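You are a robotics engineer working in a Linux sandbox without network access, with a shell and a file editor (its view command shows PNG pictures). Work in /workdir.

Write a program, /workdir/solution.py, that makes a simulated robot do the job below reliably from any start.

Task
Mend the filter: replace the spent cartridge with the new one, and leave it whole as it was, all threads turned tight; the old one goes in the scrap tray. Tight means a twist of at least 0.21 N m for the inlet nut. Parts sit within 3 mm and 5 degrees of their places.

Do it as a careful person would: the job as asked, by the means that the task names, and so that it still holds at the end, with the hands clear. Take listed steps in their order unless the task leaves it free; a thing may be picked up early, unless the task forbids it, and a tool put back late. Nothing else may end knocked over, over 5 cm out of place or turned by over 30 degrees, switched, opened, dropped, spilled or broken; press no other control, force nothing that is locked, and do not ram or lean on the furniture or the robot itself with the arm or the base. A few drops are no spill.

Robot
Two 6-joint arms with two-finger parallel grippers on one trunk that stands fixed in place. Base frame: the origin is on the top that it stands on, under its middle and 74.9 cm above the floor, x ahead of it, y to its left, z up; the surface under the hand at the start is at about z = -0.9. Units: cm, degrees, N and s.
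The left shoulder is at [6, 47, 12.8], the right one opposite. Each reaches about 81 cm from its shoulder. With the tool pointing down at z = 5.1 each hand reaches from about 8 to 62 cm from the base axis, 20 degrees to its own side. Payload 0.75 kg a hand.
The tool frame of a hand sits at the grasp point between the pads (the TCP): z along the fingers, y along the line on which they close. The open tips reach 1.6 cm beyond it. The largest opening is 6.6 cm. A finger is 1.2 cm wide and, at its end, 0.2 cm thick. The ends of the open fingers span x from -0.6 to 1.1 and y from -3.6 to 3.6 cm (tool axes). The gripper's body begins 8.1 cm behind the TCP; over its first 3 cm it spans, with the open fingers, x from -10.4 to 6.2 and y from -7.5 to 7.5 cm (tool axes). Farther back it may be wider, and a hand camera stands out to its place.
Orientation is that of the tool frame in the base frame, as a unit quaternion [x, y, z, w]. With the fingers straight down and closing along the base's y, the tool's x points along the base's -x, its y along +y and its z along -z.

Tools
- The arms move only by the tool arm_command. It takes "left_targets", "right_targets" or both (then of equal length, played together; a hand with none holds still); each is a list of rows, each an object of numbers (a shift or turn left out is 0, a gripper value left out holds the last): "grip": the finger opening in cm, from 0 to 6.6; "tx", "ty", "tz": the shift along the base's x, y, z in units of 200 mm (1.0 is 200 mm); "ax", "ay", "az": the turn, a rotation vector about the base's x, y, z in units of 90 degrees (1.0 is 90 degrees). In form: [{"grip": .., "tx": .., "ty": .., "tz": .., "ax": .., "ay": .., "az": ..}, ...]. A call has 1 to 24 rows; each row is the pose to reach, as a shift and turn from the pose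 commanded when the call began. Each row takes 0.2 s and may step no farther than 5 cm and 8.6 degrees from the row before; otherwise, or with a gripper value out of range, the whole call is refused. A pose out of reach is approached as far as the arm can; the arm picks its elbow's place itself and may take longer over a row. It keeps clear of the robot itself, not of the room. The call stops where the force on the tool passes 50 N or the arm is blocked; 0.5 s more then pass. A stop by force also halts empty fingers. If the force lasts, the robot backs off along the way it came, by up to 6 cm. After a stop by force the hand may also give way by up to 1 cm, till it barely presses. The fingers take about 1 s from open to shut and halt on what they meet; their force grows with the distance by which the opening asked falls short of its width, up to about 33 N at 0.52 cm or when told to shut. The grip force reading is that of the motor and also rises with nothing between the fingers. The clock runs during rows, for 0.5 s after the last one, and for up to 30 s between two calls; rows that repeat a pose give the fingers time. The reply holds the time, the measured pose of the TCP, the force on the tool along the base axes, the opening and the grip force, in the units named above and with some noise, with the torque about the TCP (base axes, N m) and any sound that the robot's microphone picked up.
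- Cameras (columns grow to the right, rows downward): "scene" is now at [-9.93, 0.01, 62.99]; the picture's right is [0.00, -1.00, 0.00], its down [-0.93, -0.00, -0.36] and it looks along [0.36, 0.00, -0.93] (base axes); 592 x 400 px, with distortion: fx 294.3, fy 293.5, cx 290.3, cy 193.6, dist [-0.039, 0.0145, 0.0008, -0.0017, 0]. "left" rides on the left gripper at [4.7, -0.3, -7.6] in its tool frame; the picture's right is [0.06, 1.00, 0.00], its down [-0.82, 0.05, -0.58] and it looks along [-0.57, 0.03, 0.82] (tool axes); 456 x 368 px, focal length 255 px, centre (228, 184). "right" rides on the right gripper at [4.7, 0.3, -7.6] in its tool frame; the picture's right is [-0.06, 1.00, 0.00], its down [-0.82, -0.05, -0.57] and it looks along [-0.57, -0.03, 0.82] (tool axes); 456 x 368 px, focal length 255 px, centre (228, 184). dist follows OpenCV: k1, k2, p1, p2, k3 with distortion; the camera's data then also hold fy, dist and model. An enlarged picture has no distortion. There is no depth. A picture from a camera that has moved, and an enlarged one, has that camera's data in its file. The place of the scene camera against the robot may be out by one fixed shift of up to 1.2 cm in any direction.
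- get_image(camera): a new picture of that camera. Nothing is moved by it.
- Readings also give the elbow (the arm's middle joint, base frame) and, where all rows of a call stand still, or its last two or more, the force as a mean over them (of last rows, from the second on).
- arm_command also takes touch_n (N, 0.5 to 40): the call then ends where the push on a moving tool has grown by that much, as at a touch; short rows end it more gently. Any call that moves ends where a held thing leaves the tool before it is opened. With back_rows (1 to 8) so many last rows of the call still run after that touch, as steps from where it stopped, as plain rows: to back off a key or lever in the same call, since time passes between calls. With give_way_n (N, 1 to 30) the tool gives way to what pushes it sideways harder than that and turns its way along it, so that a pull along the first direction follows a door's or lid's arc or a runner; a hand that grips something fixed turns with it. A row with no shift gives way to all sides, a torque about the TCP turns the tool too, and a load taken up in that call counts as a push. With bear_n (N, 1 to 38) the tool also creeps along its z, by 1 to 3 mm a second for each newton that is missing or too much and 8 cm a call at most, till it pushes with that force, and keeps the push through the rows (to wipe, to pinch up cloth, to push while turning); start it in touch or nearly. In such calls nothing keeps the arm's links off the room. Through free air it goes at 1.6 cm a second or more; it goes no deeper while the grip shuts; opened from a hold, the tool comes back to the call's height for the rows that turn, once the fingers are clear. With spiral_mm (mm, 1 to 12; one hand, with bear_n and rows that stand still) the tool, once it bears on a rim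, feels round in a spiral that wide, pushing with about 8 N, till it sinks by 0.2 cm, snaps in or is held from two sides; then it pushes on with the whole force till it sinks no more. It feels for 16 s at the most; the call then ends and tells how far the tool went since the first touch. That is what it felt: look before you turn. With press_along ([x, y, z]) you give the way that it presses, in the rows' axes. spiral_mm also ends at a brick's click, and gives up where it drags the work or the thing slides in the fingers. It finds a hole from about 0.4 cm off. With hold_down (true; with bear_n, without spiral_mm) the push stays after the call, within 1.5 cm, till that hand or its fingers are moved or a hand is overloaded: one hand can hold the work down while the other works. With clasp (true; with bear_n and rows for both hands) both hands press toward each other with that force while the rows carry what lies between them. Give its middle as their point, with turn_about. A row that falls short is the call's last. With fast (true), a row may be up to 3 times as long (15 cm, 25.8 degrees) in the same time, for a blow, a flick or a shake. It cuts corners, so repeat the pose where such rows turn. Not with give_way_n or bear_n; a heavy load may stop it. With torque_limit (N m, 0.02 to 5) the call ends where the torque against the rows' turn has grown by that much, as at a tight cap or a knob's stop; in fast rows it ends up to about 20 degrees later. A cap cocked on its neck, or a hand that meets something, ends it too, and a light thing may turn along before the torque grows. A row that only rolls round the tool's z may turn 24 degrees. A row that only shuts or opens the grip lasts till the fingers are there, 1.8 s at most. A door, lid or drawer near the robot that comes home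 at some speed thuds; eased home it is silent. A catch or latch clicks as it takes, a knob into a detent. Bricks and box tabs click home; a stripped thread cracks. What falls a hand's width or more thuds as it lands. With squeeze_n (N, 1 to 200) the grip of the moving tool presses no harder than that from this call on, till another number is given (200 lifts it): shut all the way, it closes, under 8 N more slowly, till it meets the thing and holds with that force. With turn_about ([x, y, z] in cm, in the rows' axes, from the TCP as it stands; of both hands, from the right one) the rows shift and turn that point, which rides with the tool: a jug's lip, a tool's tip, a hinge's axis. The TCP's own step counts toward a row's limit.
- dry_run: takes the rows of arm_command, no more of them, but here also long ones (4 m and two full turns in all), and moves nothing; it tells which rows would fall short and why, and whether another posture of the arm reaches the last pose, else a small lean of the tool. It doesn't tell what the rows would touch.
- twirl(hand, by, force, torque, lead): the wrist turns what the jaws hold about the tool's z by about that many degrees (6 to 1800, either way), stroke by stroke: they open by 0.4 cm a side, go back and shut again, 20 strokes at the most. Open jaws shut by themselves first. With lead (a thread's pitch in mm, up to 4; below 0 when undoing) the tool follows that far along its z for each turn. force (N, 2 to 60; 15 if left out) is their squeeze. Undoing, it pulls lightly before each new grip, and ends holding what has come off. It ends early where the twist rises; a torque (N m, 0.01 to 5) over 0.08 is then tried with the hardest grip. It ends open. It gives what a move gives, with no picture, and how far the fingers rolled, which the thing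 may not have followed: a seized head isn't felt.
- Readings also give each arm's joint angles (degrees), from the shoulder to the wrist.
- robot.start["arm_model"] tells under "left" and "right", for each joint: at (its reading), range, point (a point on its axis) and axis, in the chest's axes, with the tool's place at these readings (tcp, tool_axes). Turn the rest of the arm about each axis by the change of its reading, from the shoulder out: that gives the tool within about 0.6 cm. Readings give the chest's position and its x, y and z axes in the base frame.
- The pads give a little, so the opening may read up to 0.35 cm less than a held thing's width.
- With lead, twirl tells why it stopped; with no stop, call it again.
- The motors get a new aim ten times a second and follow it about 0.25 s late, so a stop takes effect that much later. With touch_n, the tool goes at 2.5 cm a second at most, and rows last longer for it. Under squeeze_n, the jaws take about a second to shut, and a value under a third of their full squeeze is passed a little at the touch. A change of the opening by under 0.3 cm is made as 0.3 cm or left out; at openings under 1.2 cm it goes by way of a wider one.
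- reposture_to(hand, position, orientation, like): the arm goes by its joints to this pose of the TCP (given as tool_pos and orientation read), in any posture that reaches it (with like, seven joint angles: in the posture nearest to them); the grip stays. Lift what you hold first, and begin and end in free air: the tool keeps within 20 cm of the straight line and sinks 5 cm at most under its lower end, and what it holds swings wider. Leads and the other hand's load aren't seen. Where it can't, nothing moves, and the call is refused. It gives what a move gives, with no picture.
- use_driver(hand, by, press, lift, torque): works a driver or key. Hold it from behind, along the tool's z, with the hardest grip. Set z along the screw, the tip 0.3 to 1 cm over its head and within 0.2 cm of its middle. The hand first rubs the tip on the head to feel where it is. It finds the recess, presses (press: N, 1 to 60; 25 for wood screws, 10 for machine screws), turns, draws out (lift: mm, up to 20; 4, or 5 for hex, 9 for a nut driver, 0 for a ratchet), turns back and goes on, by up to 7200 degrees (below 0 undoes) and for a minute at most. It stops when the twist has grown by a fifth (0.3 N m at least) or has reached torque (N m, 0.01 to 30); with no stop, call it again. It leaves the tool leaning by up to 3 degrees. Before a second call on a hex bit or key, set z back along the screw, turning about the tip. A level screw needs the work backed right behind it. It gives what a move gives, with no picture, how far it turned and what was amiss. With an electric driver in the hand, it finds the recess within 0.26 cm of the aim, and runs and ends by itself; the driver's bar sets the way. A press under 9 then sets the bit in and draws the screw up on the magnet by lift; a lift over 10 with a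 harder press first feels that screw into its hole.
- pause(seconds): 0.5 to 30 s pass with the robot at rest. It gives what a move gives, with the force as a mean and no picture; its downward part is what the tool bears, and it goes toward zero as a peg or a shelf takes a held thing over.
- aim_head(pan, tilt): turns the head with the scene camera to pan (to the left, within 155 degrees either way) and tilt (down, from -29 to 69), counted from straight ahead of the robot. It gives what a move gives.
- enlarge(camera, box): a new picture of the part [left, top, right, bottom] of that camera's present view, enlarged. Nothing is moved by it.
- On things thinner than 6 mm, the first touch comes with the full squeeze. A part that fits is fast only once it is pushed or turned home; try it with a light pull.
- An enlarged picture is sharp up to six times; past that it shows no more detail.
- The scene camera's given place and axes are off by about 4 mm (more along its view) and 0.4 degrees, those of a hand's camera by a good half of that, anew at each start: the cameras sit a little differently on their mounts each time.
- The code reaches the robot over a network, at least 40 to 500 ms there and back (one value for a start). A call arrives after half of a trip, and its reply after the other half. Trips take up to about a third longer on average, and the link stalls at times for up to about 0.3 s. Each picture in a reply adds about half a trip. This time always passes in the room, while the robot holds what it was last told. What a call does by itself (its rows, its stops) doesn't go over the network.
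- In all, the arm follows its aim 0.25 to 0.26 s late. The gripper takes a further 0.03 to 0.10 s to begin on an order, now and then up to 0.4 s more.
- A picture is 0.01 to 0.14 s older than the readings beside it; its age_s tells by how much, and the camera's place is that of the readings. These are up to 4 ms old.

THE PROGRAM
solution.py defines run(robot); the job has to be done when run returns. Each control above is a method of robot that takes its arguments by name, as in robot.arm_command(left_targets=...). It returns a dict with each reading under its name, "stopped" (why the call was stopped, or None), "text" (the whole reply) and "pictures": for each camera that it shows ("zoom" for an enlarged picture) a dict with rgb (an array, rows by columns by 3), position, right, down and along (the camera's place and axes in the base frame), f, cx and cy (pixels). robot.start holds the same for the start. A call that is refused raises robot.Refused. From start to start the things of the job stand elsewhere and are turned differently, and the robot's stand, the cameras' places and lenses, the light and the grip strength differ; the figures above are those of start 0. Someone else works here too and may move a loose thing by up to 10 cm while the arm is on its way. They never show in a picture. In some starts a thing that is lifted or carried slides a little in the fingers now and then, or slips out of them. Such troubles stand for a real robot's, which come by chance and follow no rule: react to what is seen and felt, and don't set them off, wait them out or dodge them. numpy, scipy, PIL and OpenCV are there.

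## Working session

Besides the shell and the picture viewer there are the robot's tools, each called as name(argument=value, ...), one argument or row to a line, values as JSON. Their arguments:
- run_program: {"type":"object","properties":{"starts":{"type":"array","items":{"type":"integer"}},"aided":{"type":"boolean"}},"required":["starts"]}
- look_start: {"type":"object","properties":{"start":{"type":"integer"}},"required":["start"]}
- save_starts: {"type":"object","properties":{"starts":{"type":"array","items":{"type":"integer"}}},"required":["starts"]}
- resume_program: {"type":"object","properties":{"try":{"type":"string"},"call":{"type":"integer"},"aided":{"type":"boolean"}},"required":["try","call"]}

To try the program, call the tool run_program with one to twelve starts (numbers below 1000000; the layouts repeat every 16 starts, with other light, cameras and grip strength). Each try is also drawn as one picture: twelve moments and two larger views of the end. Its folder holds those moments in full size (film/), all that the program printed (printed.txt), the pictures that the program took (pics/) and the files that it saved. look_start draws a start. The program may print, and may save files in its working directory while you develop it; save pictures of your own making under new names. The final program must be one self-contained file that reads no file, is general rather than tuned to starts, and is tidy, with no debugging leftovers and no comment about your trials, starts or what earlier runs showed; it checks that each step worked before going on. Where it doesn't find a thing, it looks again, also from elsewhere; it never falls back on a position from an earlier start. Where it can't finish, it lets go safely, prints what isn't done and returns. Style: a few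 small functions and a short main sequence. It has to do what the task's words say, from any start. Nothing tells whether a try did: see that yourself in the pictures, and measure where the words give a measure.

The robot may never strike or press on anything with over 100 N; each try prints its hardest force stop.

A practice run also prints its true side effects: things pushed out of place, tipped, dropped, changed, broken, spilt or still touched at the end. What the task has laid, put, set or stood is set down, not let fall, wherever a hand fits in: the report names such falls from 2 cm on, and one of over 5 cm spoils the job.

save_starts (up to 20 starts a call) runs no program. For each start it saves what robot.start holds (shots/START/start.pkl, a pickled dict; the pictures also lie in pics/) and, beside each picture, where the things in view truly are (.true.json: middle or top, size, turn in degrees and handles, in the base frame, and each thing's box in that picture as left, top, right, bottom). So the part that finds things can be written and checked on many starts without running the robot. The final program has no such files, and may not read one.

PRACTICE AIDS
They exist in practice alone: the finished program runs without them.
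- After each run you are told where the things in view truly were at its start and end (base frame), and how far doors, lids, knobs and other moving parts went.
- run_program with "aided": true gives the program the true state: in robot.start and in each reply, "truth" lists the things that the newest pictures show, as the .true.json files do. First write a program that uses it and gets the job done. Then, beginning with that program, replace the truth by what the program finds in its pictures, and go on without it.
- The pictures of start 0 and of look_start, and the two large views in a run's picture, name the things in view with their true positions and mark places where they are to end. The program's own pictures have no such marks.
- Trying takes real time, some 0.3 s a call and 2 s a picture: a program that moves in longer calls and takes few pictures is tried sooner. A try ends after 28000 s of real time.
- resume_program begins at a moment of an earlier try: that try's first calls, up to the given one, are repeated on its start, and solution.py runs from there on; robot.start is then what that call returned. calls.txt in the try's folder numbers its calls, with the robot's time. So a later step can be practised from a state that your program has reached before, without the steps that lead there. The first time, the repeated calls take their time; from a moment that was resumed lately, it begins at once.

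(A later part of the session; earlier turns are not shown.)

run_program(
  starts=[6000,6001,6002,6003,6004,6005,6006,6007,6008,6009,6010,6011],
)

```text
start 6000: the program ran to its end; ended at 977 s after 561 calls; force stops 0; side effects: none; picture: runs/075_start6000/film.png
truly, at the start (base frame, cm): new cartridge middle [9.6, -3.0, 0.9], turned 155.0 degrees; filter housing middle [9.9, 11.0, 7.5], turned -100.0 degrees; inlet nut middle [9.9, 11.0, 13.3], turned -94.0 degrees; scrap top [1.1, -23.0, -0.5], turned -100.0 degrees
truly, at the end (base frame, cm): filter housing middle [9.9, 11.0, 7.5], turned -101.0 degrees; inlet nut middle [9.9, 11.0, 13.2], turned 54.0 degrees; spent cartridge middle [1.3, -22.7, 1.3], turned -41.0 degrees; scrap top [1.1, -23.0, -0.5], turned -100.0 degrees
The filter is mended.

start 6001: the program ran to its end; ended at 933 s after 575 calls; force stops 0; side effects: none; picture: runs/075_start6001/film.png
truly, at the start (base frame, cm): new cartridge middle [8.6, -9.6, 1.2], turned -152.0 degrees; filter housing middle [17.4, 9.0, 7.8], turned -94.0 degrees; inlet nut middle [17.4, 9.0, 13.7], turned 126.0 degrees; scrap top [12.1, -25.8, -0.2], turned -94.0 degrees; leaflet middle [44.8, 6.5, 13.4], turned -114.0 degrees; scrap tray middle [12.1, -25.8, 1.1], turned -94.0 degrees
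truly, at the end (base frame, cm): filter housing middle [17.3, 8.9, 7.8], turned -94.0 degrees; inlet nut middle [17.4, 9.0, 13.4], turned 145.0 degrees; spent cartridge middle [11.8, -25.7, 1.6], turned -143.0 degrees; scrap top [12.1, -25.8, -0.2], turned -94.0 degrees; scrap tray middle [12.1, -25.8, 1.1], turned -94.0 degrees
The filter is mended.

start 6002: the program ran to its end; ended at 1169 s after 635 calls; force stops 0; side effects: none; picture: runs/075_start6002/film.png
truly, at the start (base frame, cm): new cartridge middle [9.3, -7.4, 1.3], turned -179.0 degrees; filter housing middle [12.4, 10.3, 8.2], turned -90.0 degrees; inlet nut middle [12.4, 10.3, 14.2], turned -90.0 degrees; scrap top [9.2, -24.6, -0.2], turned -90.0 degrees; leaflet middle [33.6, 14.0, 13.4], turned -75.0 degrees; scrap tray middle [9.2, -24.6, 1.2], turned -90.0 degrees
truly, at the end (base frame, cm): filter housing middle [12.4, 10.3, 8.2], turned -78.0 degrees; inlet nut middle [12.4, 10.3, 14.2], turned 141.0 degrees; spent cartridge middle [8.8, -24.4, 1.7], turned -151.0 degrees; scrap top [9.3, -24.6, -0.2], turned -90.0 degrees; leaflet middle [33.6, 14.0, 13.4], turned -75.0 degrees; scrap tray middle [9.3, -24.6, 1.2], turned -90.0 degrees
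The filter is mended.

start 6003: the program ran to its end; ended at 947 s after 569 calls; force stops 0; side effects: none; picture: runs/075_start6003/film.png
truly, at the start (base frame, cm): new cartridge middle [16.7, -8.2, 1.0], turned 142.0 degrees; filter housing middle [14.4, 8.7, 7.7], turned -99.0 degrees; inlet nut middle [14.4, 8.7, 13.5], turned 56.0 degrees; scrap top [5.8, -25.4, -0.5], turned -99.0 degrees; leaflet middle [44.2, 17.0, 11.6], turned -104.0 degrees; scrap tray middle [5.8, -25.4, 0.8], turned -99.0 degrees
truly, at the end (base frame, cm): filter housing middle [14.4, 8.7, 7.7], turned -100.0 degrees; inlet nut middle [14.4, 8.7, 13.4], turned 113.0 degrees; spent cartridge middle [6.0, -25.5, 1.3], turned -138.0 degrees; scrap top [5.8, -25.4, -0.5], turned -99.0 degrees; leaflet middle [44.2, 17.0, 11.6], turned -104.0 degrees; scrap tray middle [5.8, -25.4, 0.8], turned -99.0 degrees
The filter is mended.

start 6004: the program ran to its end; ended at 1167 s after 584 calls; force stops 0; side effects: none; picture: runs/075_start6004/film.png
truly, at the start (base frame, cm): new cartridge middle [8.3, -9.4, 1.8], turned 59.0 degrees; filter housing middle [10.7, 9.0, 8.7], turned -96.0 degrees; inlet nut middle [10.7, 9.0, 14.9], turned -139.0 degrees; scrap top [4.3, -25.5, 0.4], turned -96.0 degrees; leaflet middle [35.3, -0.8, 13.3], turned -84.0 degrees; scrap tray middle [4.3, -25.5, 1.8], turned -96.0 degrees
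truly, at the end (base frame, cm): filter housing middle [10.7, 8.9, 8.7], turned -82.0 degrees; inlet nut middle [10.7, 9.0, 14.6], turned 118.0 degrees; spent cartridge middle [4.4, -24.5, 2.2], turned -117.0 degrees; scrap top [4.3, -25.4, 0.4], turned -96.0 degrees; scrap tray middle [4.3, -25.4, 1.8], turned -96.0 degrees
The filter is mended.

start 6005: the program ran to its end; ended at 1059 s after 568 calls; force stops 0; side effects: none; picture: runs/075_start6005/film.png
truly, at the start (base frame, cm): new cartridge middle [27.8, 7.3, 0.9], turned -83.0 degrees; filter housing middle [19.8, 11.9, 7.6], turned -93.0 degrees; inlet nut middle [19.8, 11.9, 13.7], turned 64.0 degrees; scrap top [15.2, -22.9, -0.6], turned -93.0 degrees; leaflet middle [43.9, -2.3, 11.5], turned -89.0 degrees; scrap tray middle [15.2, -22.9, 0.7], turned -93.0 degrees
truly, at the end (base frame, cm): new cartridge middle [19.8, 11.9, 5.8], turned -106.0 degrees; filter housing middle [19.8, 11.9, 7.6], turned -96.0 degrees; inlet nut middle [19.8, 11.9, 13.5], turned -52.0 degrees; spent cartridge middle [14.1, -22.8, 1.3], turned -141.0 degrees; scrap top [15.2, -22.9, -0.6], turned -93.0 degrees; scrap tray middle [15.2, -22.9, 0.7], turned -93.0 degrees
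The filter is mended.

start 6006: the program ran to its end; ended at 940 s after 574 calls; force stops 0; side effects: none; picture: runs/075_start6006/film.png
truly, at the start (base frame, cm): new cartridge middle [12.8, -8.5, 1.2], turned -123.0 degrees; filter housing middle [12.6, 12.6, 8.2], turned -100.0 degrees; inlet nut middle [12.6, 12.6, 14.5], turned -37.0 degrees; scrap top [3.7, -21.4, -0.3], turned -100.0 degrees; leaflet middle [39.3, 14.1, 12.4], turned -118.0 degrees
truly, at the end (base frame, cm): filter housing middle [12.6, 12.6, 8.2], turned -100.0 degrees; inlet nut middle [12.6, 12.6, 14.2], turned -44.0 degrees; spent cartridge middle [3.6, -21.0, 1.6], turned -132.0 degrees; scrap top [3.7, -21.4, -0.3], turned -100.0 degrees; leaflet middle [39.3, 14.1, 12.4], turned -118.0 degrees; scrap tray middle [3.7, -21.4, 1.0], turned -100.0 degrees
The filter is mended.

start 6007: the program ran to its end; ended at 1053 s after 623 calls; force stops 0; side effects: none; picture: runs/075_start6007/film.png
truly, at the start (base frame, cm): new cartridge middle [23.7, 7.1, 1.7], turned -136.0 degrees; filter housing middle [13.4, 8.3, 8.6], turned -78.0 degrees; inlet nut middle [13.4, 8.3, 14.6], turned 46.0 degrees; scrap top [22.2, -12.8, 0.3], turned -163.0 degrees; leaflet middle [45.1, 18.4, 13.7], turned -73.0 degrees
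truly, at the end (base frame, cm): new cartridge middle [13.4, 8.4, 6.8], turned -84.0 degrees; filter housing middle [13.3, 8.3, 8.6], turned -82.0 degrees; inlet nut middle [13.4, 8.3, 14.5], turned -1.0 degrees; spent cartridge middle [21.6, -12.6, 2.1], turned -95.0 degrees; scrap top [22.3, -12.6, 0.3], turned -163.0 degrees; leaflet middle [45.1, 18.4, 13.7], turned -73.0 degrees; scrap tray middle [22.3, -12.6, 1.5], turned -163.0 degrees
The filter is mended.

start 6008: the program ran to its end; ended at 1070 s after 607 calls; force stops 0; side effects: none; picture: runs/075_start6008/film.png
truly, at the start (base frame, cm): new cartridge middle [17.5, 6.9, 1.8], turned -60.0 degrees; filter housing middle [13.8, -11.4, 8.8], turned 100.0 degrees; inlet nut middle [13.8, -11.4, 14.8], turned 40.0 degrees; scrap top [10.4, 23.6, 0.4], turned 100.0 degrees; scrap tray middle [10.4, 23.6, 1.7], turned 100.0 degrees
truly, at the end (base frame, cm): filter housing middle [13.8, -11.3, 8.8], turned 99.0 degrees; inlet nut middle [13.8, -11.4, 14.7], turned -71.0 degrees; spent cartridge middle [10.5, 23.2, 2.2], turned 59.0 degrees; scrap top [10.4, 23.6, 0.4], turned 100.0 degrees; scrap tray middle [10.4, 23.6, 1.7], turned 100.0 degrees
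The filter is mended.

start 6009: the program ran to its end; ended at 934 s after 607 calls; force stops 0; side effects: none; picture: runs/075_start6009/film.png
truly, at the start (base frame, cm): new cartridge middle [5.6, -9.0, 0.9], turned -131.0 degrees; filter housing middle [8.6, 4.4, 7.5], turned -93.0 degrees; inlet nut middle [8.6, 4.4, 13.3], turned 14.0 degrees; scrap top [1.7, -23.3, -0.5], turned -102.0 degrees; leaflet middle [24.5, -1.5, 11.6], turned -100.0 degrees; scrap tray middle [1.7, -23.3, 0.7], turned -102.0 degrees
truly, at the end (base frame, cm): filter housing middle [8.6, 4.4, 7.5], turned -92.0 degrees; inlet nut middle [8.6, 4.4, 13.2], turned -61.0 degrees; spent cartridge middle [2.0, -22.5, 1.3], turned -35.0 degrees; scrap top [1.7, -23.3, -0.5], turned -102.0 degrees
The filter is mended.

start 6010: the program ran to its end; ended at 879 s after 496 calls; force stops 0; side effects: none; picture: runs/075_start6010/film.png
truly, at the start (base frame, cm): new cartridge middle [11.0, 4.1, 1.1], turned 127.0 degrees; filter housing middle [20.3, 10.6, 7.7], turned -96.0 degrees; inlet nut middle [20.3, 10.6, 13.4], turned 51.0 degrees; scrap top [7.6, -17.1, -0.2], turned 76.0 degrees; leaflet middle [39.9, -4.1, 12.5], turned -98.0 degrees; scrap tray middle [7.6, -17.1, 1.1], turned 76.0 degrees
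truly, at the end (base frame, cm): outlet screen middle [20.3, 10.6, 3.7], turned -97.0 degrees; new cartridge middle [11.0, 4.1, 1.1], turned 127.0 degrees; mineral bead cup middle [20.2, 10.6, 8.6], turned -96.0 degrees; sediment pad middle [34.1, 29.7, -0.1], turned -57.0 degrees; inlet screen middle [35.6, 28.9, 0.9], turned -90.0 degrees; filter housing middle [14.3, 25.7, 3.8], turned -95.0 degrees; inlet nut middle [24.5, 25.7, 0.5], turned 149.0 degrees; spent cartridge middle [20.3, 10.6, 5.9], turned -97.0 degrees; scrap top [7.6, -17.1, -0.2], turned 76.0 degrees
Stopped, as the spent cartridge is not where it was. Not done: spent cartridge put in the scrap tray; new cartridge fitted to the filter; pile of rings fitted to the filter; housing fitted to the filter; inlet nut fitted to the filter.

start 6011: the program ran to its end; ended at 1047 s after 581 calls; force stops 0; side effects: none; picture: runs/075_start6011/film.png
truly, at the start (base frame, cm): new cartridge middle [15.0, -9.4, 1.2], turned 27.0 degrees; filter housing middle [11.9, 10.8, 7.9], turned -85.0 degrees; inlet nut middle [11.9, 10.8, 13.8], turned 128.0 degrees; scrap top [12.2, -24.3, -0.2], turned -85.0 degrees; leaflet middle [35.8, 9.7, 12.8], turned -75.0 degrees; scrap tray middle [12.2, -24.3, 1.1], turned -85.0 degrees
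truly, at the end (base frame, cm): filter housing middle [12.0, 10.8, 7.9], turned -85.0 degrees; inlet nut middle [11.9, 10.8, 13.7], turned 165.0 degrees; spent cartridge middle [11.7, -24.2, 1.6], turned -153.0 degrees; scrap top [12.2, -24.3, -0.2], turned -85.0 degrees; scrap tray middle [12.2, -24.3, 1.1], turned -85.0 degrees; leaflet middle [35.8, 9.7, 12.8], turned -75.0 degrees
The filter is mended.
```

View /workdir/runs/075_start6010/film.png

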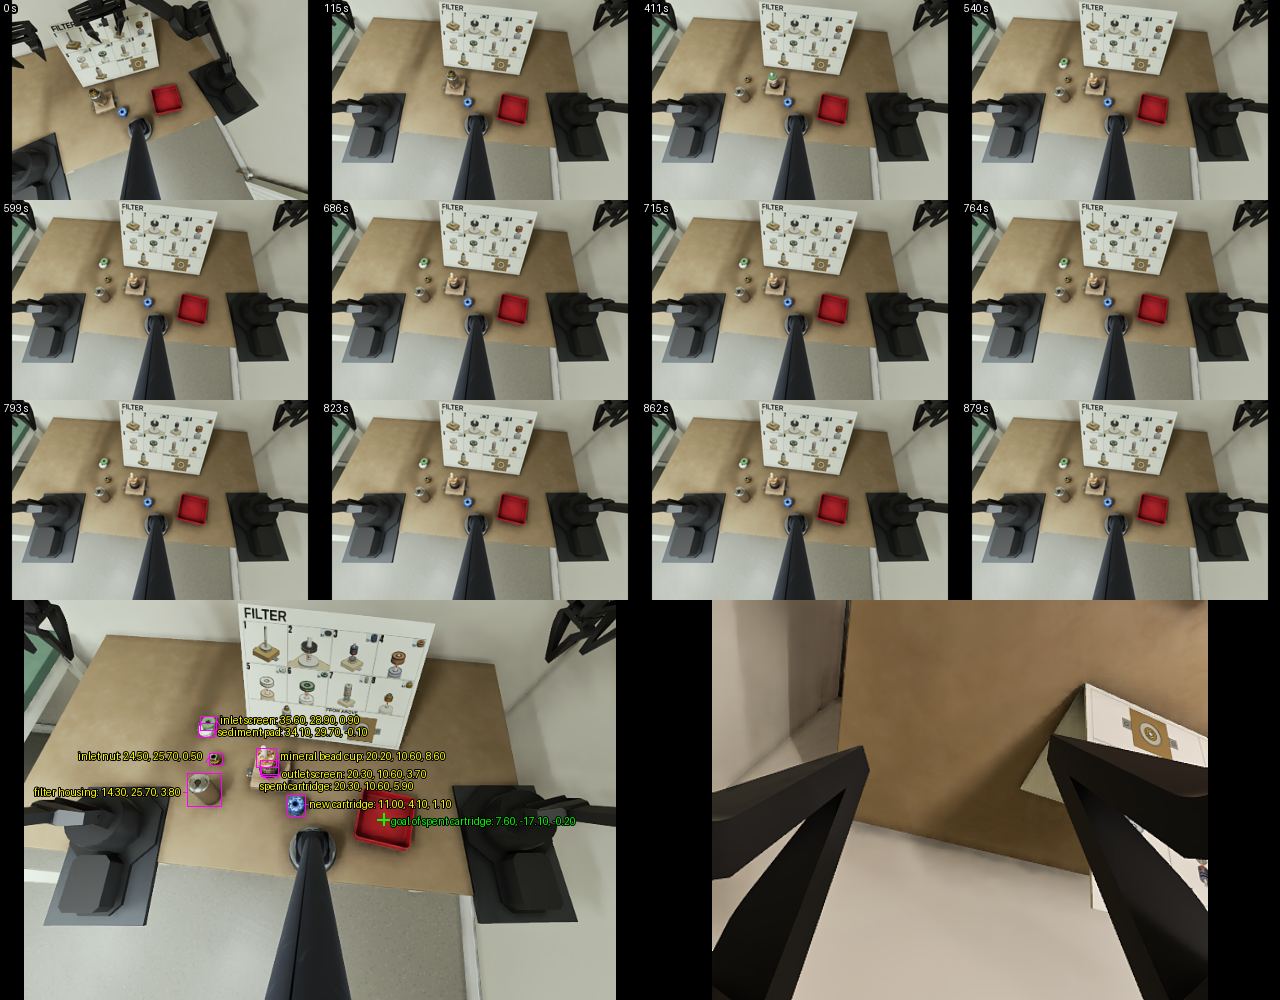

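```bash
cd /workdir; cat runs/075_start6010/printed.txt; ls runs/075_start6010; ls runs/075_start6010/pics | wc -l; tail -150 runs/075_start6010/calls.txt | cut -c1-200
```

```text
Stopped, as the spent cartridge is not where it was. Not done: spent cartridge put in the scrap tray; new cartridge fitted to the filter; pile of rings fitted to the filter; housing fitted to the filter; inlet nut fitted to the filter.
calls.txt
film
film.png
pics
printed.txt
solution.py
434
347 656.3 s aim_head
348 656.8 s get_image
349 658.6 s aim_head
350 659.1 s get_image
351 659.9 s enlarge
352 665.1 s arm_command
353 665.6 s enlarge
354 667.2 s arm_command
355 669.7 s arm_command
356 674.0 s arm_command
357 675.5 s aim_head
358 676.0 s get_image
359 676.8 s enlarge
360 677.6 s enlarge
361 678.5 s enlarge
362 679.3 s enlarge
363 681.2 s aim_head
364 681.7 s get_image
365 682.4 s enlarge
366 683.2 s enlarge
367 685.5 s aim_head
368 686.0 s get_image
369 687.8 s aim_head
370 688.3 s get_image
371 689.0 s enlarge
372 694.2 s arm_command
373 694.8 s enlarge
374 696.3 s arm_command
375 698.8 s arm_command
376 703.0 s arm_command
377 704.6 s aim_head
378 705.1 s get_image
379 705.9 s enlarge
380 706.7 s enlarge
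381 707.5 s enlarge
382 708.4 s enlarge
383 710.2 s aim_head
384 710.7 s get_image
385 711.5 s enlarge
386 712.4 s enlarge
387 714.6 s aim_head
388 715.1 s get_image
389 716.9 s aim_head
390 717.4 s get_image
391 718.2 s enlarge
392 723.3 s arm_command
393 723.8 s enlarge
394 725.4 s arm_command
395 727.8 s arm_command
396 732.0 s arm_command
397 733.6 s aim_head
398 734.3 s get_image
399 735.1 s enlarge
400 735.9 s enlarge
401 736.8 s enlarge
402 737.6 s enlarge
403 739.7 s aim_head
404 740.2 s get_image
405 741.1 s enlarge
406 742.0 s enlarge
407 744.4 s aim_head
408 745.0 s get_image
409 746.8 s aim_head
410 747.3 s get_image
411 748.0 s enlarge
412 753.2 s arm_command
413 753.7 s enlarge
414 755.2 s arm_command
415 757.7 s arm_command
416 761.9 s arm_command
417 763.5 s aim_head
418 764.0 s get_image
419 764.7 s enlarge
420 765.5 s enlarge
421 766.4 s enlarge
422 767.2 s enlarge
423 769.0 s aim_head
424 769.6 s get_image
425 770.5 s enlarge
426 771.3 s enlarge
427 773.6 s aim_head
428 774.1 s get_image
429 775.9 s aim_head
430 776.4 s get_image
431 777.1 s enlarge
432 782.4 s arm_command
433 782.8 s enlarge
434 784.5 s arm_command
435 787.0 s arm_command
436 791.2 s arm_command
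437 792.7 s aim_head
438 793.3 s get_image
439 794.1 s enlarge
440 795.1 s enlarge
441 795.9 s enlarge
442 796.7 s enlarge
443 798.5 s aim_head
444 799.1 s get_image
445 799.9 s enlarge
446 800.8 s enlarge
447 803.1 s aim_head
448 803.7 s get_image
449 805.5 s aim_head
450 806.0 s get_image
451 806.8 s enlarge
452 812.0 s arm_command
453 812.5 s enlarge
454 814.0 s arm_command
455 816.4 s arm_command
456 820.6 s arm_command
457 822.2 s aim_head
458 822.6 s get_image
459 823.5 s enlarge
460 824.3 s enlarge
461 825.1 s enlarge
462 826.0 s enlarge
463 827.8 s aim_head
464 828.4 s get_image
465 829.2 s enlarge
466 830.0 s enlarge
467 832.2 s aim_head
468 832.7 s get_image
469 834.5 s aim_head
470 835.0 s get_image
471 835.8 s enlarge
472 841.0 s arm_command
473 841.5 s enlarge
474 843.2 s arm_command
475 845.7 s arm_command
476 850.0 s arm_command
477 851.6 s aim_head
478 852.1 s get_image
479 852.9 s enlarge
480 853.7 s enlarge
481 854.5 s enlarge
482 855.5 s enlarge
483 857.3 s aim_head
484 857.8 s get_image
485 858.5 s enlarge
486 859.4 s enlarge
487 861.6 s aim_head
488 862.0 s get_image
489 863.8 s aim_head
490 864.3 s get_image
491 865.0 s enlarge
492 870.2 s arm_command
493 870.8 s enlarge
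494 872.4 s arm_command
495 874.8 s arm_command
496 879.0 s arm_command
```

```bash
cd /workdir; sed -n 1,480p solution.py
```

```text
"""Replaces the spent cartridge of the filter and puts the filter together again.

The filter is a rod that carries the cartridge, a pile of three rings, the housing and the inlet nut.
All parts are round, and are found by fitting their circles to the edges in a picture.
Units: cm, degrees, N and N m, in the base frame.
"""
from contextlib import suppress

import cv2
import numpy as np
from scipy import ndimage
from scipy.optimize import least_squares
from scipy.spatial.transform import Rotation

UP = np.array([0.0, 0.0, 1.0])
OPEN = 6.6        # widest opening of the fingers
TIP = 1.6         # how far the fingertips reach beyond the TCP
RISE = np.eye(6)[2]           # 1 cm up, as a change of a pose
JOINTS = [0, 1, 3, 4, 5, 6]   # the joints that an arm really has


class Trouble(Exception):
    """A step that cannot be finished."""


class Missed(Trouble):
    """A step that went amiss and is worth another try."""


def turn(vector):
    """Rotation matrix of a rotation vector in degrees."""
    return cv2.Rodrigues(np.radians(np.asarray(vector, float)))[0]


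def turn_of(matrix):
    """Rotation vector in degrees of a rotation matrix."""
    return Rotation.from_matrix(matrix).as_rotvec(degrees=True)


def norm(vector):
    return np.linalg.norm(vector, axis=-1)


def spiral(number):
    """The sideways shift of a try with this number, on a spiral that begins anew after ten tries."""
    return turn(137 * number * UP) @ [0.09 * (number % 10) ** 0.5, 0, 0]


def across(axis):
    """Two unit vectors square to an axis and to each other."""
    first = np.cross(axis, [0, 1, 1])
    first /= norm(first)[..., None]
    return first, np.cross(axis, first)


# ---------------------------------------------------------------- the arms

class Arm:
    """One arm, with its joint offsets and its joint friction made up for.

    A pose is [x, y, z, roll, tilt, lean]: the true place of the TCP, the hand's turn about the
    vertical from the line shoulder-TCP, and its tilts from straight down, forward and sideways.
    """

    def __init__(self, robot, name):
        self.robot, self.name = robot, name
        model = robot.start["arm_model"][name]
        chest = np.array(robot.start["chest position"])
        self.zero = np.array(model["at"])[JOINTS]
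        self.points = np.array(model["point"])[JOINTS] + chest
        self.axes = np.array(model["axis"])[JOINTS]
        self.axes /= norm(self.axes)[:, None]
        self.tool = (np.array(model["tcp"]) + chest,
                     Rotation.from_matrix(np.array(model["tool_axes"]).T).as_matrix())
        self.shoulder = self.points[1]
        self.home = np.array([27, 42 * np.sign(self.shoulder[1]), 33, 0, 0, 0])   # out of the scene camera's way
        self.errors = np.zeros(12)    # joint offsets, then shift and turn of the camera on its mount
        self.play = np.array([0.18, 0.78, 0.45, 0.2, 0.22, 0.22])   # lag of each joint by friction
        self.bias = np.array([0, -0.9, -0.2, 0, 0, 0])   # lag of each joint by weight
        self.way = np.zeros(6)        # the way that each joint last moved
        self.caution = 0              # room that it is given on top, once it has been stopped
        self.calibrated = False
        self.load, self.held = None, None     # the part in the fingers; its top and axis in the tool's frame
        self.read(robot.start)
        self.sync()
        camera, (place, R) = Picture(robot.start["pictures"][name], self), self.reading
        self.camera = camera, (camera.place - place) @ R, R.T @ camera.axes

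    def forward(self, joints):
        """Place and axes of the tool, and the Jacobian, at these joint angles."""
        R, shift, axes, points = np.eye(3), np.zeros(3), [], []
        for axis, point, angle in zip(self.axes, self.points, joints - self.zero):
            axes.append(R @ axis)
            points.append(R @ point + shift)
            R = R @ turn(axis * angle)
            shift = points[-1] - R @ point
        place, axes = R @ self.tool[0] + shift, np.array(axes)
        return place, R @ self.tool[1], np.vstack([np.radians(np.cross(axes, place - points)).T, axes.T])

    def inverse(self, place, R, joints):
        """The joint angles, near these, that give the tool this place and these axes."""
        for _ in range(30):
            now, R_now, jacobian = self.forward(joints)
            miss = np.r_[place - now, turn_of(R @ R_now.T)]
            if np.abs(miss).max() < 1e-3:
                return joints
            step = np.linalg.lstsq(jacobian, miss, rcond=1e-4)[0]
            joints = joints + step / max(1, np.abs(step).max() / 20)
        raise Trouble(f"the {self.name} hand cannot reach {np.round(place, 1)}")

    def correct(self, joints, place, R, offsets):
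        """Where a frame on the hand truly is, from where it is read."""
        read, R_read, _ = self.forward(joints)
        true, R_true, _ = self.forward(joints + offsets)
        change = R_true @ R_read.T
        return true + change @ (place - read), change @ R

    def heading(self, place):
        return np.degrees(np.arctan2(place[..., 1] - self.shoulder[1], place[..., 0] - self.shoulder[0]))

    def axes_at(self, pose):
        angles = np.stack([self.heading(pose) + pose[..., 3], 180 - pose[..., 4], pose[..., 5]], -1)
        return Rotation.from_euler("ZYX", angles, degrees=True).as_matrix()

    def read(self, reply):
        self.reply = reply
        self.joints = np.array(reply[self.name + "_joint angles"])[JOINTS]
        self.width = reply[self.name + "_grip_width"]
        self.push, self.twist = reply[self.name + "_force"][2], reply[self.name + "_torque"][2]
        self.reading = (np.array(reply[self.name + "_tool_pos"]),
                        Rotation.from_quat(reply[self.name + "_orientation"]).as_matrix())

    def frame(self):
        """True place and axes of the tool."""
        return self.correct(self.joints, *self.reading, self.errors[:6])

    def height(self):
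        return self.frame()[0][2]

    def where(self):
        """True pose of the tool."""
        place, R = self.frame()
        a, b, c = Rotation.from_matrix(R @ turn([0, 180, 0])).as_euler("ZYX", degrees=True)
        return np.r_[place, (a - self.heading(place) + 180) % 360 - 180, -b, -c]

    def adopt(self, errors):
        self.errors = errors
        self.pose = self.where()

    def sync(self):
        """Takes the present reading as the commanded pose."""
        self.aim, self.wanted, self.pose = self.reading, self.joints, self.where()

    def send(self, joint_rows, widest=8.4, **options):
        """Commands rows of joint angles, dividing steps that are too long; False if a torque limit ends them."""
        frames = [self.aim]
        for joints in joint_rows:
            (before, R_before), (place, R, _) = frames[-1], self.forward(joints)
            shift, spin = place - before, turn_of(R @ R_before.T)
            shares = np.linspace(0, 1, int(max(norm(shift) / 4.8, norm(spin) / widest)) + 2)[1:]
            frames += [(before + share * shift, turn(share * spin) @ R_before) for share in shares]
        for first in range(1, len(frames), 24):
            steps = [np.r_[(place - self.aim[0]) / 20, turn_of(R @ self.aim[1].T) / 90]
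                     for place, R in frames[first:first + 24]]
            rows = [dict(zip(("tx", "ty", "tz", "ax", "ay", "az"), step.tolist())) for step in steps]
            self.read(self.robot.arm_command(**{self.name + "_targets": rows}, **options))
            self.aim = frames[first + len(rows) - 1]
            stop = self.reply["stopped"] or "out of reach" in self.reply["text"] and "out of reach"
            if stop:
                self.sync()
                if "torque" in stop:
                    return False
                self.caution += 0 if "held thing" in stop else 0.6
                raise Missed(f"the {self.name} hand did not get there ({stop})")
        return True

    def joints_for(self, pose):
        offsets = self.errors[:6]
        return self.inverse(pose[:3], self.axes_at(pose), self.wanted + offsets) - offsets

    def learn(self):
        """Updates the lags from how far the arm came to rest from where it should, in free air."""
        lag = np.clip(self.wanted - self.inverse(*self.reading, self.joints), -1.5, 1.5)
        self.bias = np.clip(self.bias + 0.5 * lag, -3, 3)
        self.play = np.clip(self.play + 0.15 * lag * self.way, 0.1, 1.6)

    def move(self, *poses, step=2.0, free=True):
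        """Goes along straight lines through the poses, leading each joint by its friction."""
        rows = []
        for pose in between([self.pose, *poses], step):
            joints = self.joints_for(pose)
            self.way = np.clip(self.way + (joints - self.wanted) / 0.12, -1, 1)
            self.wanted, self.pose = joints, pose
            rows.append(joints + self.bias + self.way * self.play)
        self.send(rows)
        if free:
            self.learn()

    def settle(self, within=0.06, tries=8):
        """Comes at the pose anew, as from above, until the tool rests this close to it."""
        lower = self.joints_for(self.pose - RISE) - self.wanted
        for _ in range(tries):
            miss = self.frame()[0] - self.pose[:3]
            if norm(miss[:2]) < within and abs(miss[2]) < 2.5 * within:
                return
            self.way = np.where(lower < 0, -1.0, 1.0)
            end = self.wanted + self.bias + self.way * self.play
            back = [2 * self.play + 0.6] * 2 + [0.7, 0.35, 0]
            self.send([end - self.way * amount for amount in back])
            if self.push < 13:      # else it has come down on something
                self.learn()

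    def ease(self):
        """Stops pushing or pulling on what holds the hand back."""
        self.pose = np.r_[self.pose[:2], self.height(), self.pose[3:]]
        self.wanted = self.joints_for(self.pose)
        self.send([self.wanted + self.bias + self.way * self.play])

    def lower(self, height, step=0.3):
        """Goes down toward this height in short steps; tells whether it came to rest on something."""
        felt = [(self.push, self.height() - self.pose[2])]
        while self.pose[2] > height:
            self.move(self.pose - step * RISE, free=False)
            felt.append((self.push, self.height() - self.pose[2]))
            push, lag = felt[-1] - np.maximum(np.min(felt[-4:], 0), [-np.inf, -0.2])
            if lag > 0.4 or (lag > 0.08 and push > 6):
                self.ease()
                return True
        return False

    def draw_up(self, height):
        """Raises the fingertips to this height, if they are lower."""
        if self.pose[2] < height + TIP:
            self.move(self.pose + (height + TIP - self.pose[2]) * RISE, step=1.5)

    def pull(self):
        """Pulls up lightly; tells whether what the fingers hold came along."""
        height = self.height()
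        for _ in range(4):
            self.move(self.pose + 0.2 * RISE, free=False)
            if self.push < -13 and self.height() < height + 0.08:
                break
        return self.height() > height + 0.35

    def roll(self, to, pace=15, **options):
        """Turns the last joint alone; tells whether it got there."""
        step = np.zeros(6)
        step[5] = (self.pose[3] - to) * np.sign(self.axes[5] @ self.tool[1][:, 2])
        base = self.inverse(*self.aim, self.wanted)
        count = int(abs(step[5]) / pace) + 1
        self.wanted, self.pose = self.wanted + step, np.r_[self.pose[:3], to, self.pose[4:]]
        return self.send([base + step * (i + 1) / count for i in range(count)], 24, **options)

    def grip(self, width):
        self.read(self.robot.arm_command(**{self.name + "_targets": [{"grip": float(min(width, OPEN))}]}))

    def held_top(self):
        place, R = self.frame()
        return place + R @ self.held[0]

    def pose_for(self, top, roll):
        """The pose in which the held part stands upright with its top here."""
        offset, axis = self.held
        pose = np.r_[top, roll, np.degrees([np.arcsin(-axis[0]), np.arctan2(-axis[1], -axis[2])])]
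        return np.r_[top - self.axes_at(pose) @ offset, pose[3:]]

    def snap(self, points, radius):
        """A picture of the hand camera, enlarged on balls round the points."""
        (camera, offset, axes), (place, R) = self.camera, self.frame()
        camera.place, camera.axes = place + R @ offset, R @ axes
        return camera.enlarge(self.robot, points, radius)

    def start_out(self):
        """Takes the hand from wherever it is to its home, in the usual posture."""
        inward, height = (self.shoulder - self.pose[:3])[:2], max(self.pose[2], min(self.pose[2] + 4, self.home[2]))
        self.move(np.r_[self.pose[:2] + 5 * inward / norm(inward), height, self.pose[3:]], self.home, step=3)
        pose, R = self.home, self.axes_at(self.home)
        self.read(self.robot.reposture_to(
            hand=self.name, position=pose[:3].tolist(), orientation=Rotation.from_matrix(R).as_quat().tolist(),
            like=self.reply[self.name + "_joint angles"]))
        self.sync()
        self.aim, self.way = (pose[:3], R), np.zeros(6)


def between(poses, step):
    """Poses along straight lines, at most a step or 5 degrees apart, slowing down at the end."""
    out = []
    for a, b in zip(poses, poses[1:]):
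        a, b = np.asarray(a, float), np.asarray(b, float)
        angle = norm(b[3:] - a[3:]) + 3 * norm(b[:2] - a[:2]) * 0.6
        count = int(max(norm(b[:3] - a[:3]) / step, angle / 6)) + 1
        out += [a + (b - a) * i / count for i in range(1, count + 1)]
    before = out[-2] if len(out) > 1 else np.asarray(poses[0], float)
    return out[:-1] + [before + (out[-1] - before) * part for part in (0.6, 0.87, 1)]


# ---------------------------------------------------------------- pictures

EVEN = np.array([0.75487767, 0.56984029, 0.41421356,      # strides that fill a box evenly
                 0.30277564, 0.14005494, 0.61803399])


class Picture:
    """A picture with its camera's true place; that of a hand camera follows the arm's calibration."""

    def __init__(self, data, arm=None, shift=0):
        self.rgb = data["rgb"].astype(np.float32)
        self.size = np.array(self.rgb.shape[1::-1])
        self.focal = np.array([data["f"], data.get("fy", data["f"])])
        self.centre = np.array([data["cx"], data["cy"]]) - 0.5
        self.dist = np.array(data.get("dist", np.zeros(5)), float)
        axes = np.column_stack([data["right"], data["down"], data["along"]])
        self.place, self.axes = self.given = np.array(data["position"]) + shift, Rotation.from_matrix(axes).as_matrix()
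        self.arm, self.shift = arm, shift
        if arm:
            self.joints = arm.joints
            self.calibrate(arm.errors)

    def calibrate(self, errors):
        place, R = self.arm.correct(self.joints, *self.given, errors[:6])
        self.place, self.axes = place + R @ errors[6:9], R @ turn(errors[9:12])

    def pixels(self, points):
        local = (points - self.place) @ self.axes
        flat = np.clip(local[..., :2] / np.maximum(local[..., 2:], 1e-3), -2, 2)
        if self.dist.any():
            x, y = flat[..., 0], flat[..., 1]
            k1, k2, p1, p2, k3 = self.dist
            r2 = x * x + y * y
            radial = 1 + r2 * (k1 + r2 * (k2 + r2 * k3))
            flat = np.stack([x * radial + 2 * p1 * x * y + p2 * (r2 + 2 * x * x),
                             y * radial + 2 * p2 * x * y + p1 * (r2 + 2 * y * y)], -1)
        return flat * self.focal + self.centre

    def points(self, pixels, height):
        """Where these pixels' rays meet the level plane at this height."""
        flat = (np.reshape(pixels, (-1, 1, 2)) - self.centre) / self.focal
        flat = cv2.undistortPoints(flat, np.eye(3), self.dist)[:, 0]
        rays = np.column_stack([flat, np.ones(len(flat))]) @ self.axes.T
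        return self.place + rays * (height - self.place[2]) / np.minimum(rays[:, 2:], -1e-3)

    def level(self, point, height):
        """Where the line of sight to the point meets the level plane at this height."""
        return self.place + (point - self.place) * (height - self.place[2]) / (point[2] - self.place[2])

    def sample(self, image, points):
        """The values of an image of this size where the points show; 0 outside."""
        pixels = self.pixels(points).astype(np.float32)
        values = cv2.remap(image, pixels.reshape(len(pixels), -1, 2), None, cv2.INTER_LINEAR)
        return values.reshape(pixels.shape[:-1] + image.shape[2:])

    def enlarge(self, robot, points, radius):
        """A new picture from the same camera, enlarged on balls round the points."""
        pixels, radii = self.pixels(points), self.focal * radius / norm(points - self.place)[:, None]
        low, high = (pixels - radii).min(0), (pixels + radii).max(0)
        half = self.size / 2 * min(1, ((high - low) / self.size).max())
        middle = np.clip((low + high) / 2, half, self.size - half)
        box = np.r_[middle - half, middle + half].round(1).tolist()
        reply = robot.enlarge(camera=self.arm.name if self.arm else "scene", box=box)
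        return Picture(reply["pictures"]["zoom"], self.arm, self.shift)


def search(score, first, steps, rounds=13):
    """Best of a score over the box from -1 to 1 in each dimension, by breeding random trials."""
    random = np.random.default_rng(0)
    trials = (np.arange(first)[:, None] * EVEN[:len(steps)] + 0.5) % 1 * 2 - 1
    for number in range(rounds):
        scores = np.concatenate([score(some, number) for some in np.array_split(trials, len(trials) // 2000 + 1)])
        shrink = 0.8 ** number
        best = np.argsort(-scores)[:int(60 * shrink) + 4]
        winner, trials = trials[best[0]], np.resize(trials[best], (300, len(steps)))
        trials[len(best):] += random.normal(size=trials[len(best):].shape) * np.minimum(steps, 0.5) * shrink
        trials = np.clip(trials, -1, 1)
    return winner, scores[best[0]]


def peaks(image, count):
    """Pixels of the highest local maxima."""
    rows, columns = np.nonzero((image == ndimage.maximum_filter(image, 21)) & (image > 0))
    order = np.argsort(-image[rows, columns])[:count]
    return np.column_stack([columns, rows])[order]


def edge_field(picture):
    """Edge strength, evened out over the picture, times the cosine and sine of twice its direction."""
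    smooth = cv2.GaussianBlur(np.sqrt(picture.rgb + 4), (0, 0), 0.8)
    slope = (cv2.Scharr(smooth, -1, 1, 0) + 1j * cv2.Scharr(smooth, -1, 0, 1)) / 32
    power = (np.abs(slope) ** 2).sum(-1)
    field = (slope ** 2).sum(-1) / np.sqrt((power + 0.01) * (cv2.GaussianBlur(power, (0, 0), 4) + 0.02))
    return np.dstack([field.real, field.imag]).astype(np.float32)


def rim_scores(picture, field, rims, tops, axes, count):
    """How well the edges follow these circles, for each top centre and axis; low circles count where they show."""
    angles = np.linspace(0, 2 * np.pi, count, endpoint=False)[:, None]
    u, v = across(axes)
    outward = u[:, None] * np.cos(angles) + v[:, None] * np.sin(angles)
    points = (tops[:, None, None] + rims[:, 0, None, None] * outward[:, None]
              + rims[:, 1, None, None] * axes[:, None, None])
    pixels = picture.pixels(points).astype(np.float32)
    along = (np.roll(pixels, 1, 2) - np.roll(pixels, -1, 2)) @ [1, 1j]
    seen = cv2.remap(field, pixels.reshape(len(tops), -1, 2), None, cv2.INTER_LINEAR).reshape(pixels.shape) @ [1, -1j]
    fit = -np.real(seen * along ** 2) / (np.abs(along) ** 2 + 1e-9)
    facing = ((picture.place - points.mean(0)) * outward[0]).sum(-1) > 0
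    return fit[:, facing | (rims[:, 1:] > -1)].mean(-1)


def fit_rims(picture, rims, top, reach, depth, tilt=0, axis=UP, ignore=()):
    """Top centre, axis and score of a round part, sought within a reach sideways, a depth and a tilt."""
    distance = norm(top - picture.place)
    view = (top - picture.place) / distance
    shifts = np.vstack([np.array(across(view if tilt else UP)) * reach, view * depth])
    tilts = np.array(across(axis)) * np.radians(tilt)
    field, per_cm = edge_field(picture), picture.focal[0] / distance
    for point in ignore:
        cv2.circle(field, picture.pixels(point).astype(int).tolist(), int(2.4 * per_cm), (0, 0), -1)
    fields = [cv2.GaussianBlur(field, (0, 0), blur * per_cm) for blur in (0.05, 0.02)] + [field]

    def frames(trials):
        axes = axis + trials[:, 3:] @ tilts
        return top + trials[:, :3] @ shifts, axes / norm(axes)[:, None]

    def score(trials, number):
        tops, axes = frames(trials)
        open_face = np.minimum(-2.5 * axes @ view, 1)     # circles seen edge-on would match any straight edge
        return open_face * rim_scores(picture, fields[min(number // 3, 2)], rims, tops, axes, 32 if number < 6 else 72)

    steps = np.array([0.05, 0.05, 0.025 * distance, 3, 3]) / np.maximum([reach, reach, depth, tilt, tilt], 1e-3)
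    best, quality = search(score, int(np.clip(900 * reach ** 2, 1500, 40000)), steps)
    tops, axes = frames(best[None])
    return tops[0], axes[0], quality


def fit_fallen(picture, part, foot, step, ignore):
    """Top centre, axis and score of a part near this place on the table or up to a step over it, however it lies."""
    ways = [turn(yaw * UP) @ turn([0, dip, 0])[:, 0] for yaw in range(0, 360, 20) for dip in (0, 28)]
    ends = [(foot + part.height * UP, UP, rims) for rims in (part.rims, part.base)]
    ends += [(foot + part.radius * UP + sign * part.height / 2 * way, sign * way, rims)
             for way in ways for sign, rims in ((1, part.rims), (-1, part.base))]
    fits = [(*fit_rims(picture, rims, end + step / 2 * UP, 2.8, 0.6 + step / 2, 0, axis, ignore), rims)
            for end, axis, rims in ends if axis @ (picture.place - end) > 0.35 * norm(picture.place - end)]
    fits = [(*fit_rims(picture, rims, end, 0.5, 0.8, 15, axis, ignore), rims)
            for end, axis, _, rims in sorted(fits, key=lambda fit: -fit[2])[:4]]
    end, axis, quality, rims = max(fits, key=lambda fit: fit[2])
    return (end, axis, quality) if rims is part.rims else (end - part.height * axis, -axis, quality)


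# ---------------------------------------------------------------- the scene camera

def yellowness(rgb):
    """How much more yellow each pixel is than its surroundings."""
    red, green, blue = cv2.GaussianBlur(rgb, (0, 0), 0.7).transpose(2, 0, 1)
    yellow = cv2.morphologyEx((np.minimum(red, green) - blue) / (red + 30), cv2.MORPH_TOPHAT, np.ones((11, 11)))
    return yellow * np.clip((green - blue) / (green + 10) - 0.3, 0, 0.35)


def blueness(rgb):
    red, green, blue = cv2.GaussianBlur(rgb, (0, 0), 1.5).transpose(2, 0, 1)
    return np.clip((blue - np.maximum(red, 0.8 * green)) / (blue + 30) - 0.2, 0, 0.2)


def find_leaflet(scene, table):
    """Middle of the leaflet's bottom edge, the way into it and half its width."""
    light = np.log(scene.rgb[..., 2] + 20)
    paper = cv2.morphologyEx(light, cv2.MORPH_CLOSE, np.ones((7, 7)))
    ink = np.minimum(cv2.blur(1.0 * ((paper - light > 0.15) & (paper > np.percentile(paper, 65))), (15, 15)), 0.1)
    middle = scene.points(peaks(cv2.GaussianBlur(ink, (0, 0), 40, borderType=cv2.BORDER_CONSTANT), 1), table + 12)[0]

    def edges(trials):
        yaw = np.arctan2(middle[1], middle[0]) + 0.9 * trials[:, 0]
        into = np.column_stack([np.cos(yaw), np.sin(yaw), 0 * yaw])
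        foot = middle - 12 * UP + into * (10 * trials[:, 1:2] - 5) + np.cross(UP, into) * 12 * trials[:, 2:3]
        return foot, into, 21 + 2 * trials[:, 3]

    outline = np.array([(u, 0, 0, 0.7) for u in np.linspace(-1, 1, 40)]      # places on the page and ways into it
                       + [(u, v, -u, 0) for u in (-1, 1) for v in np.linspace(0.1, 0.6, 10)])
    inside = np.mgrid[-0.8:0.8:6j, 0.1:0.5:3j].reshape(2, -1).T

    def score(trials, _):
        foot, into, half = edges(trials)
```

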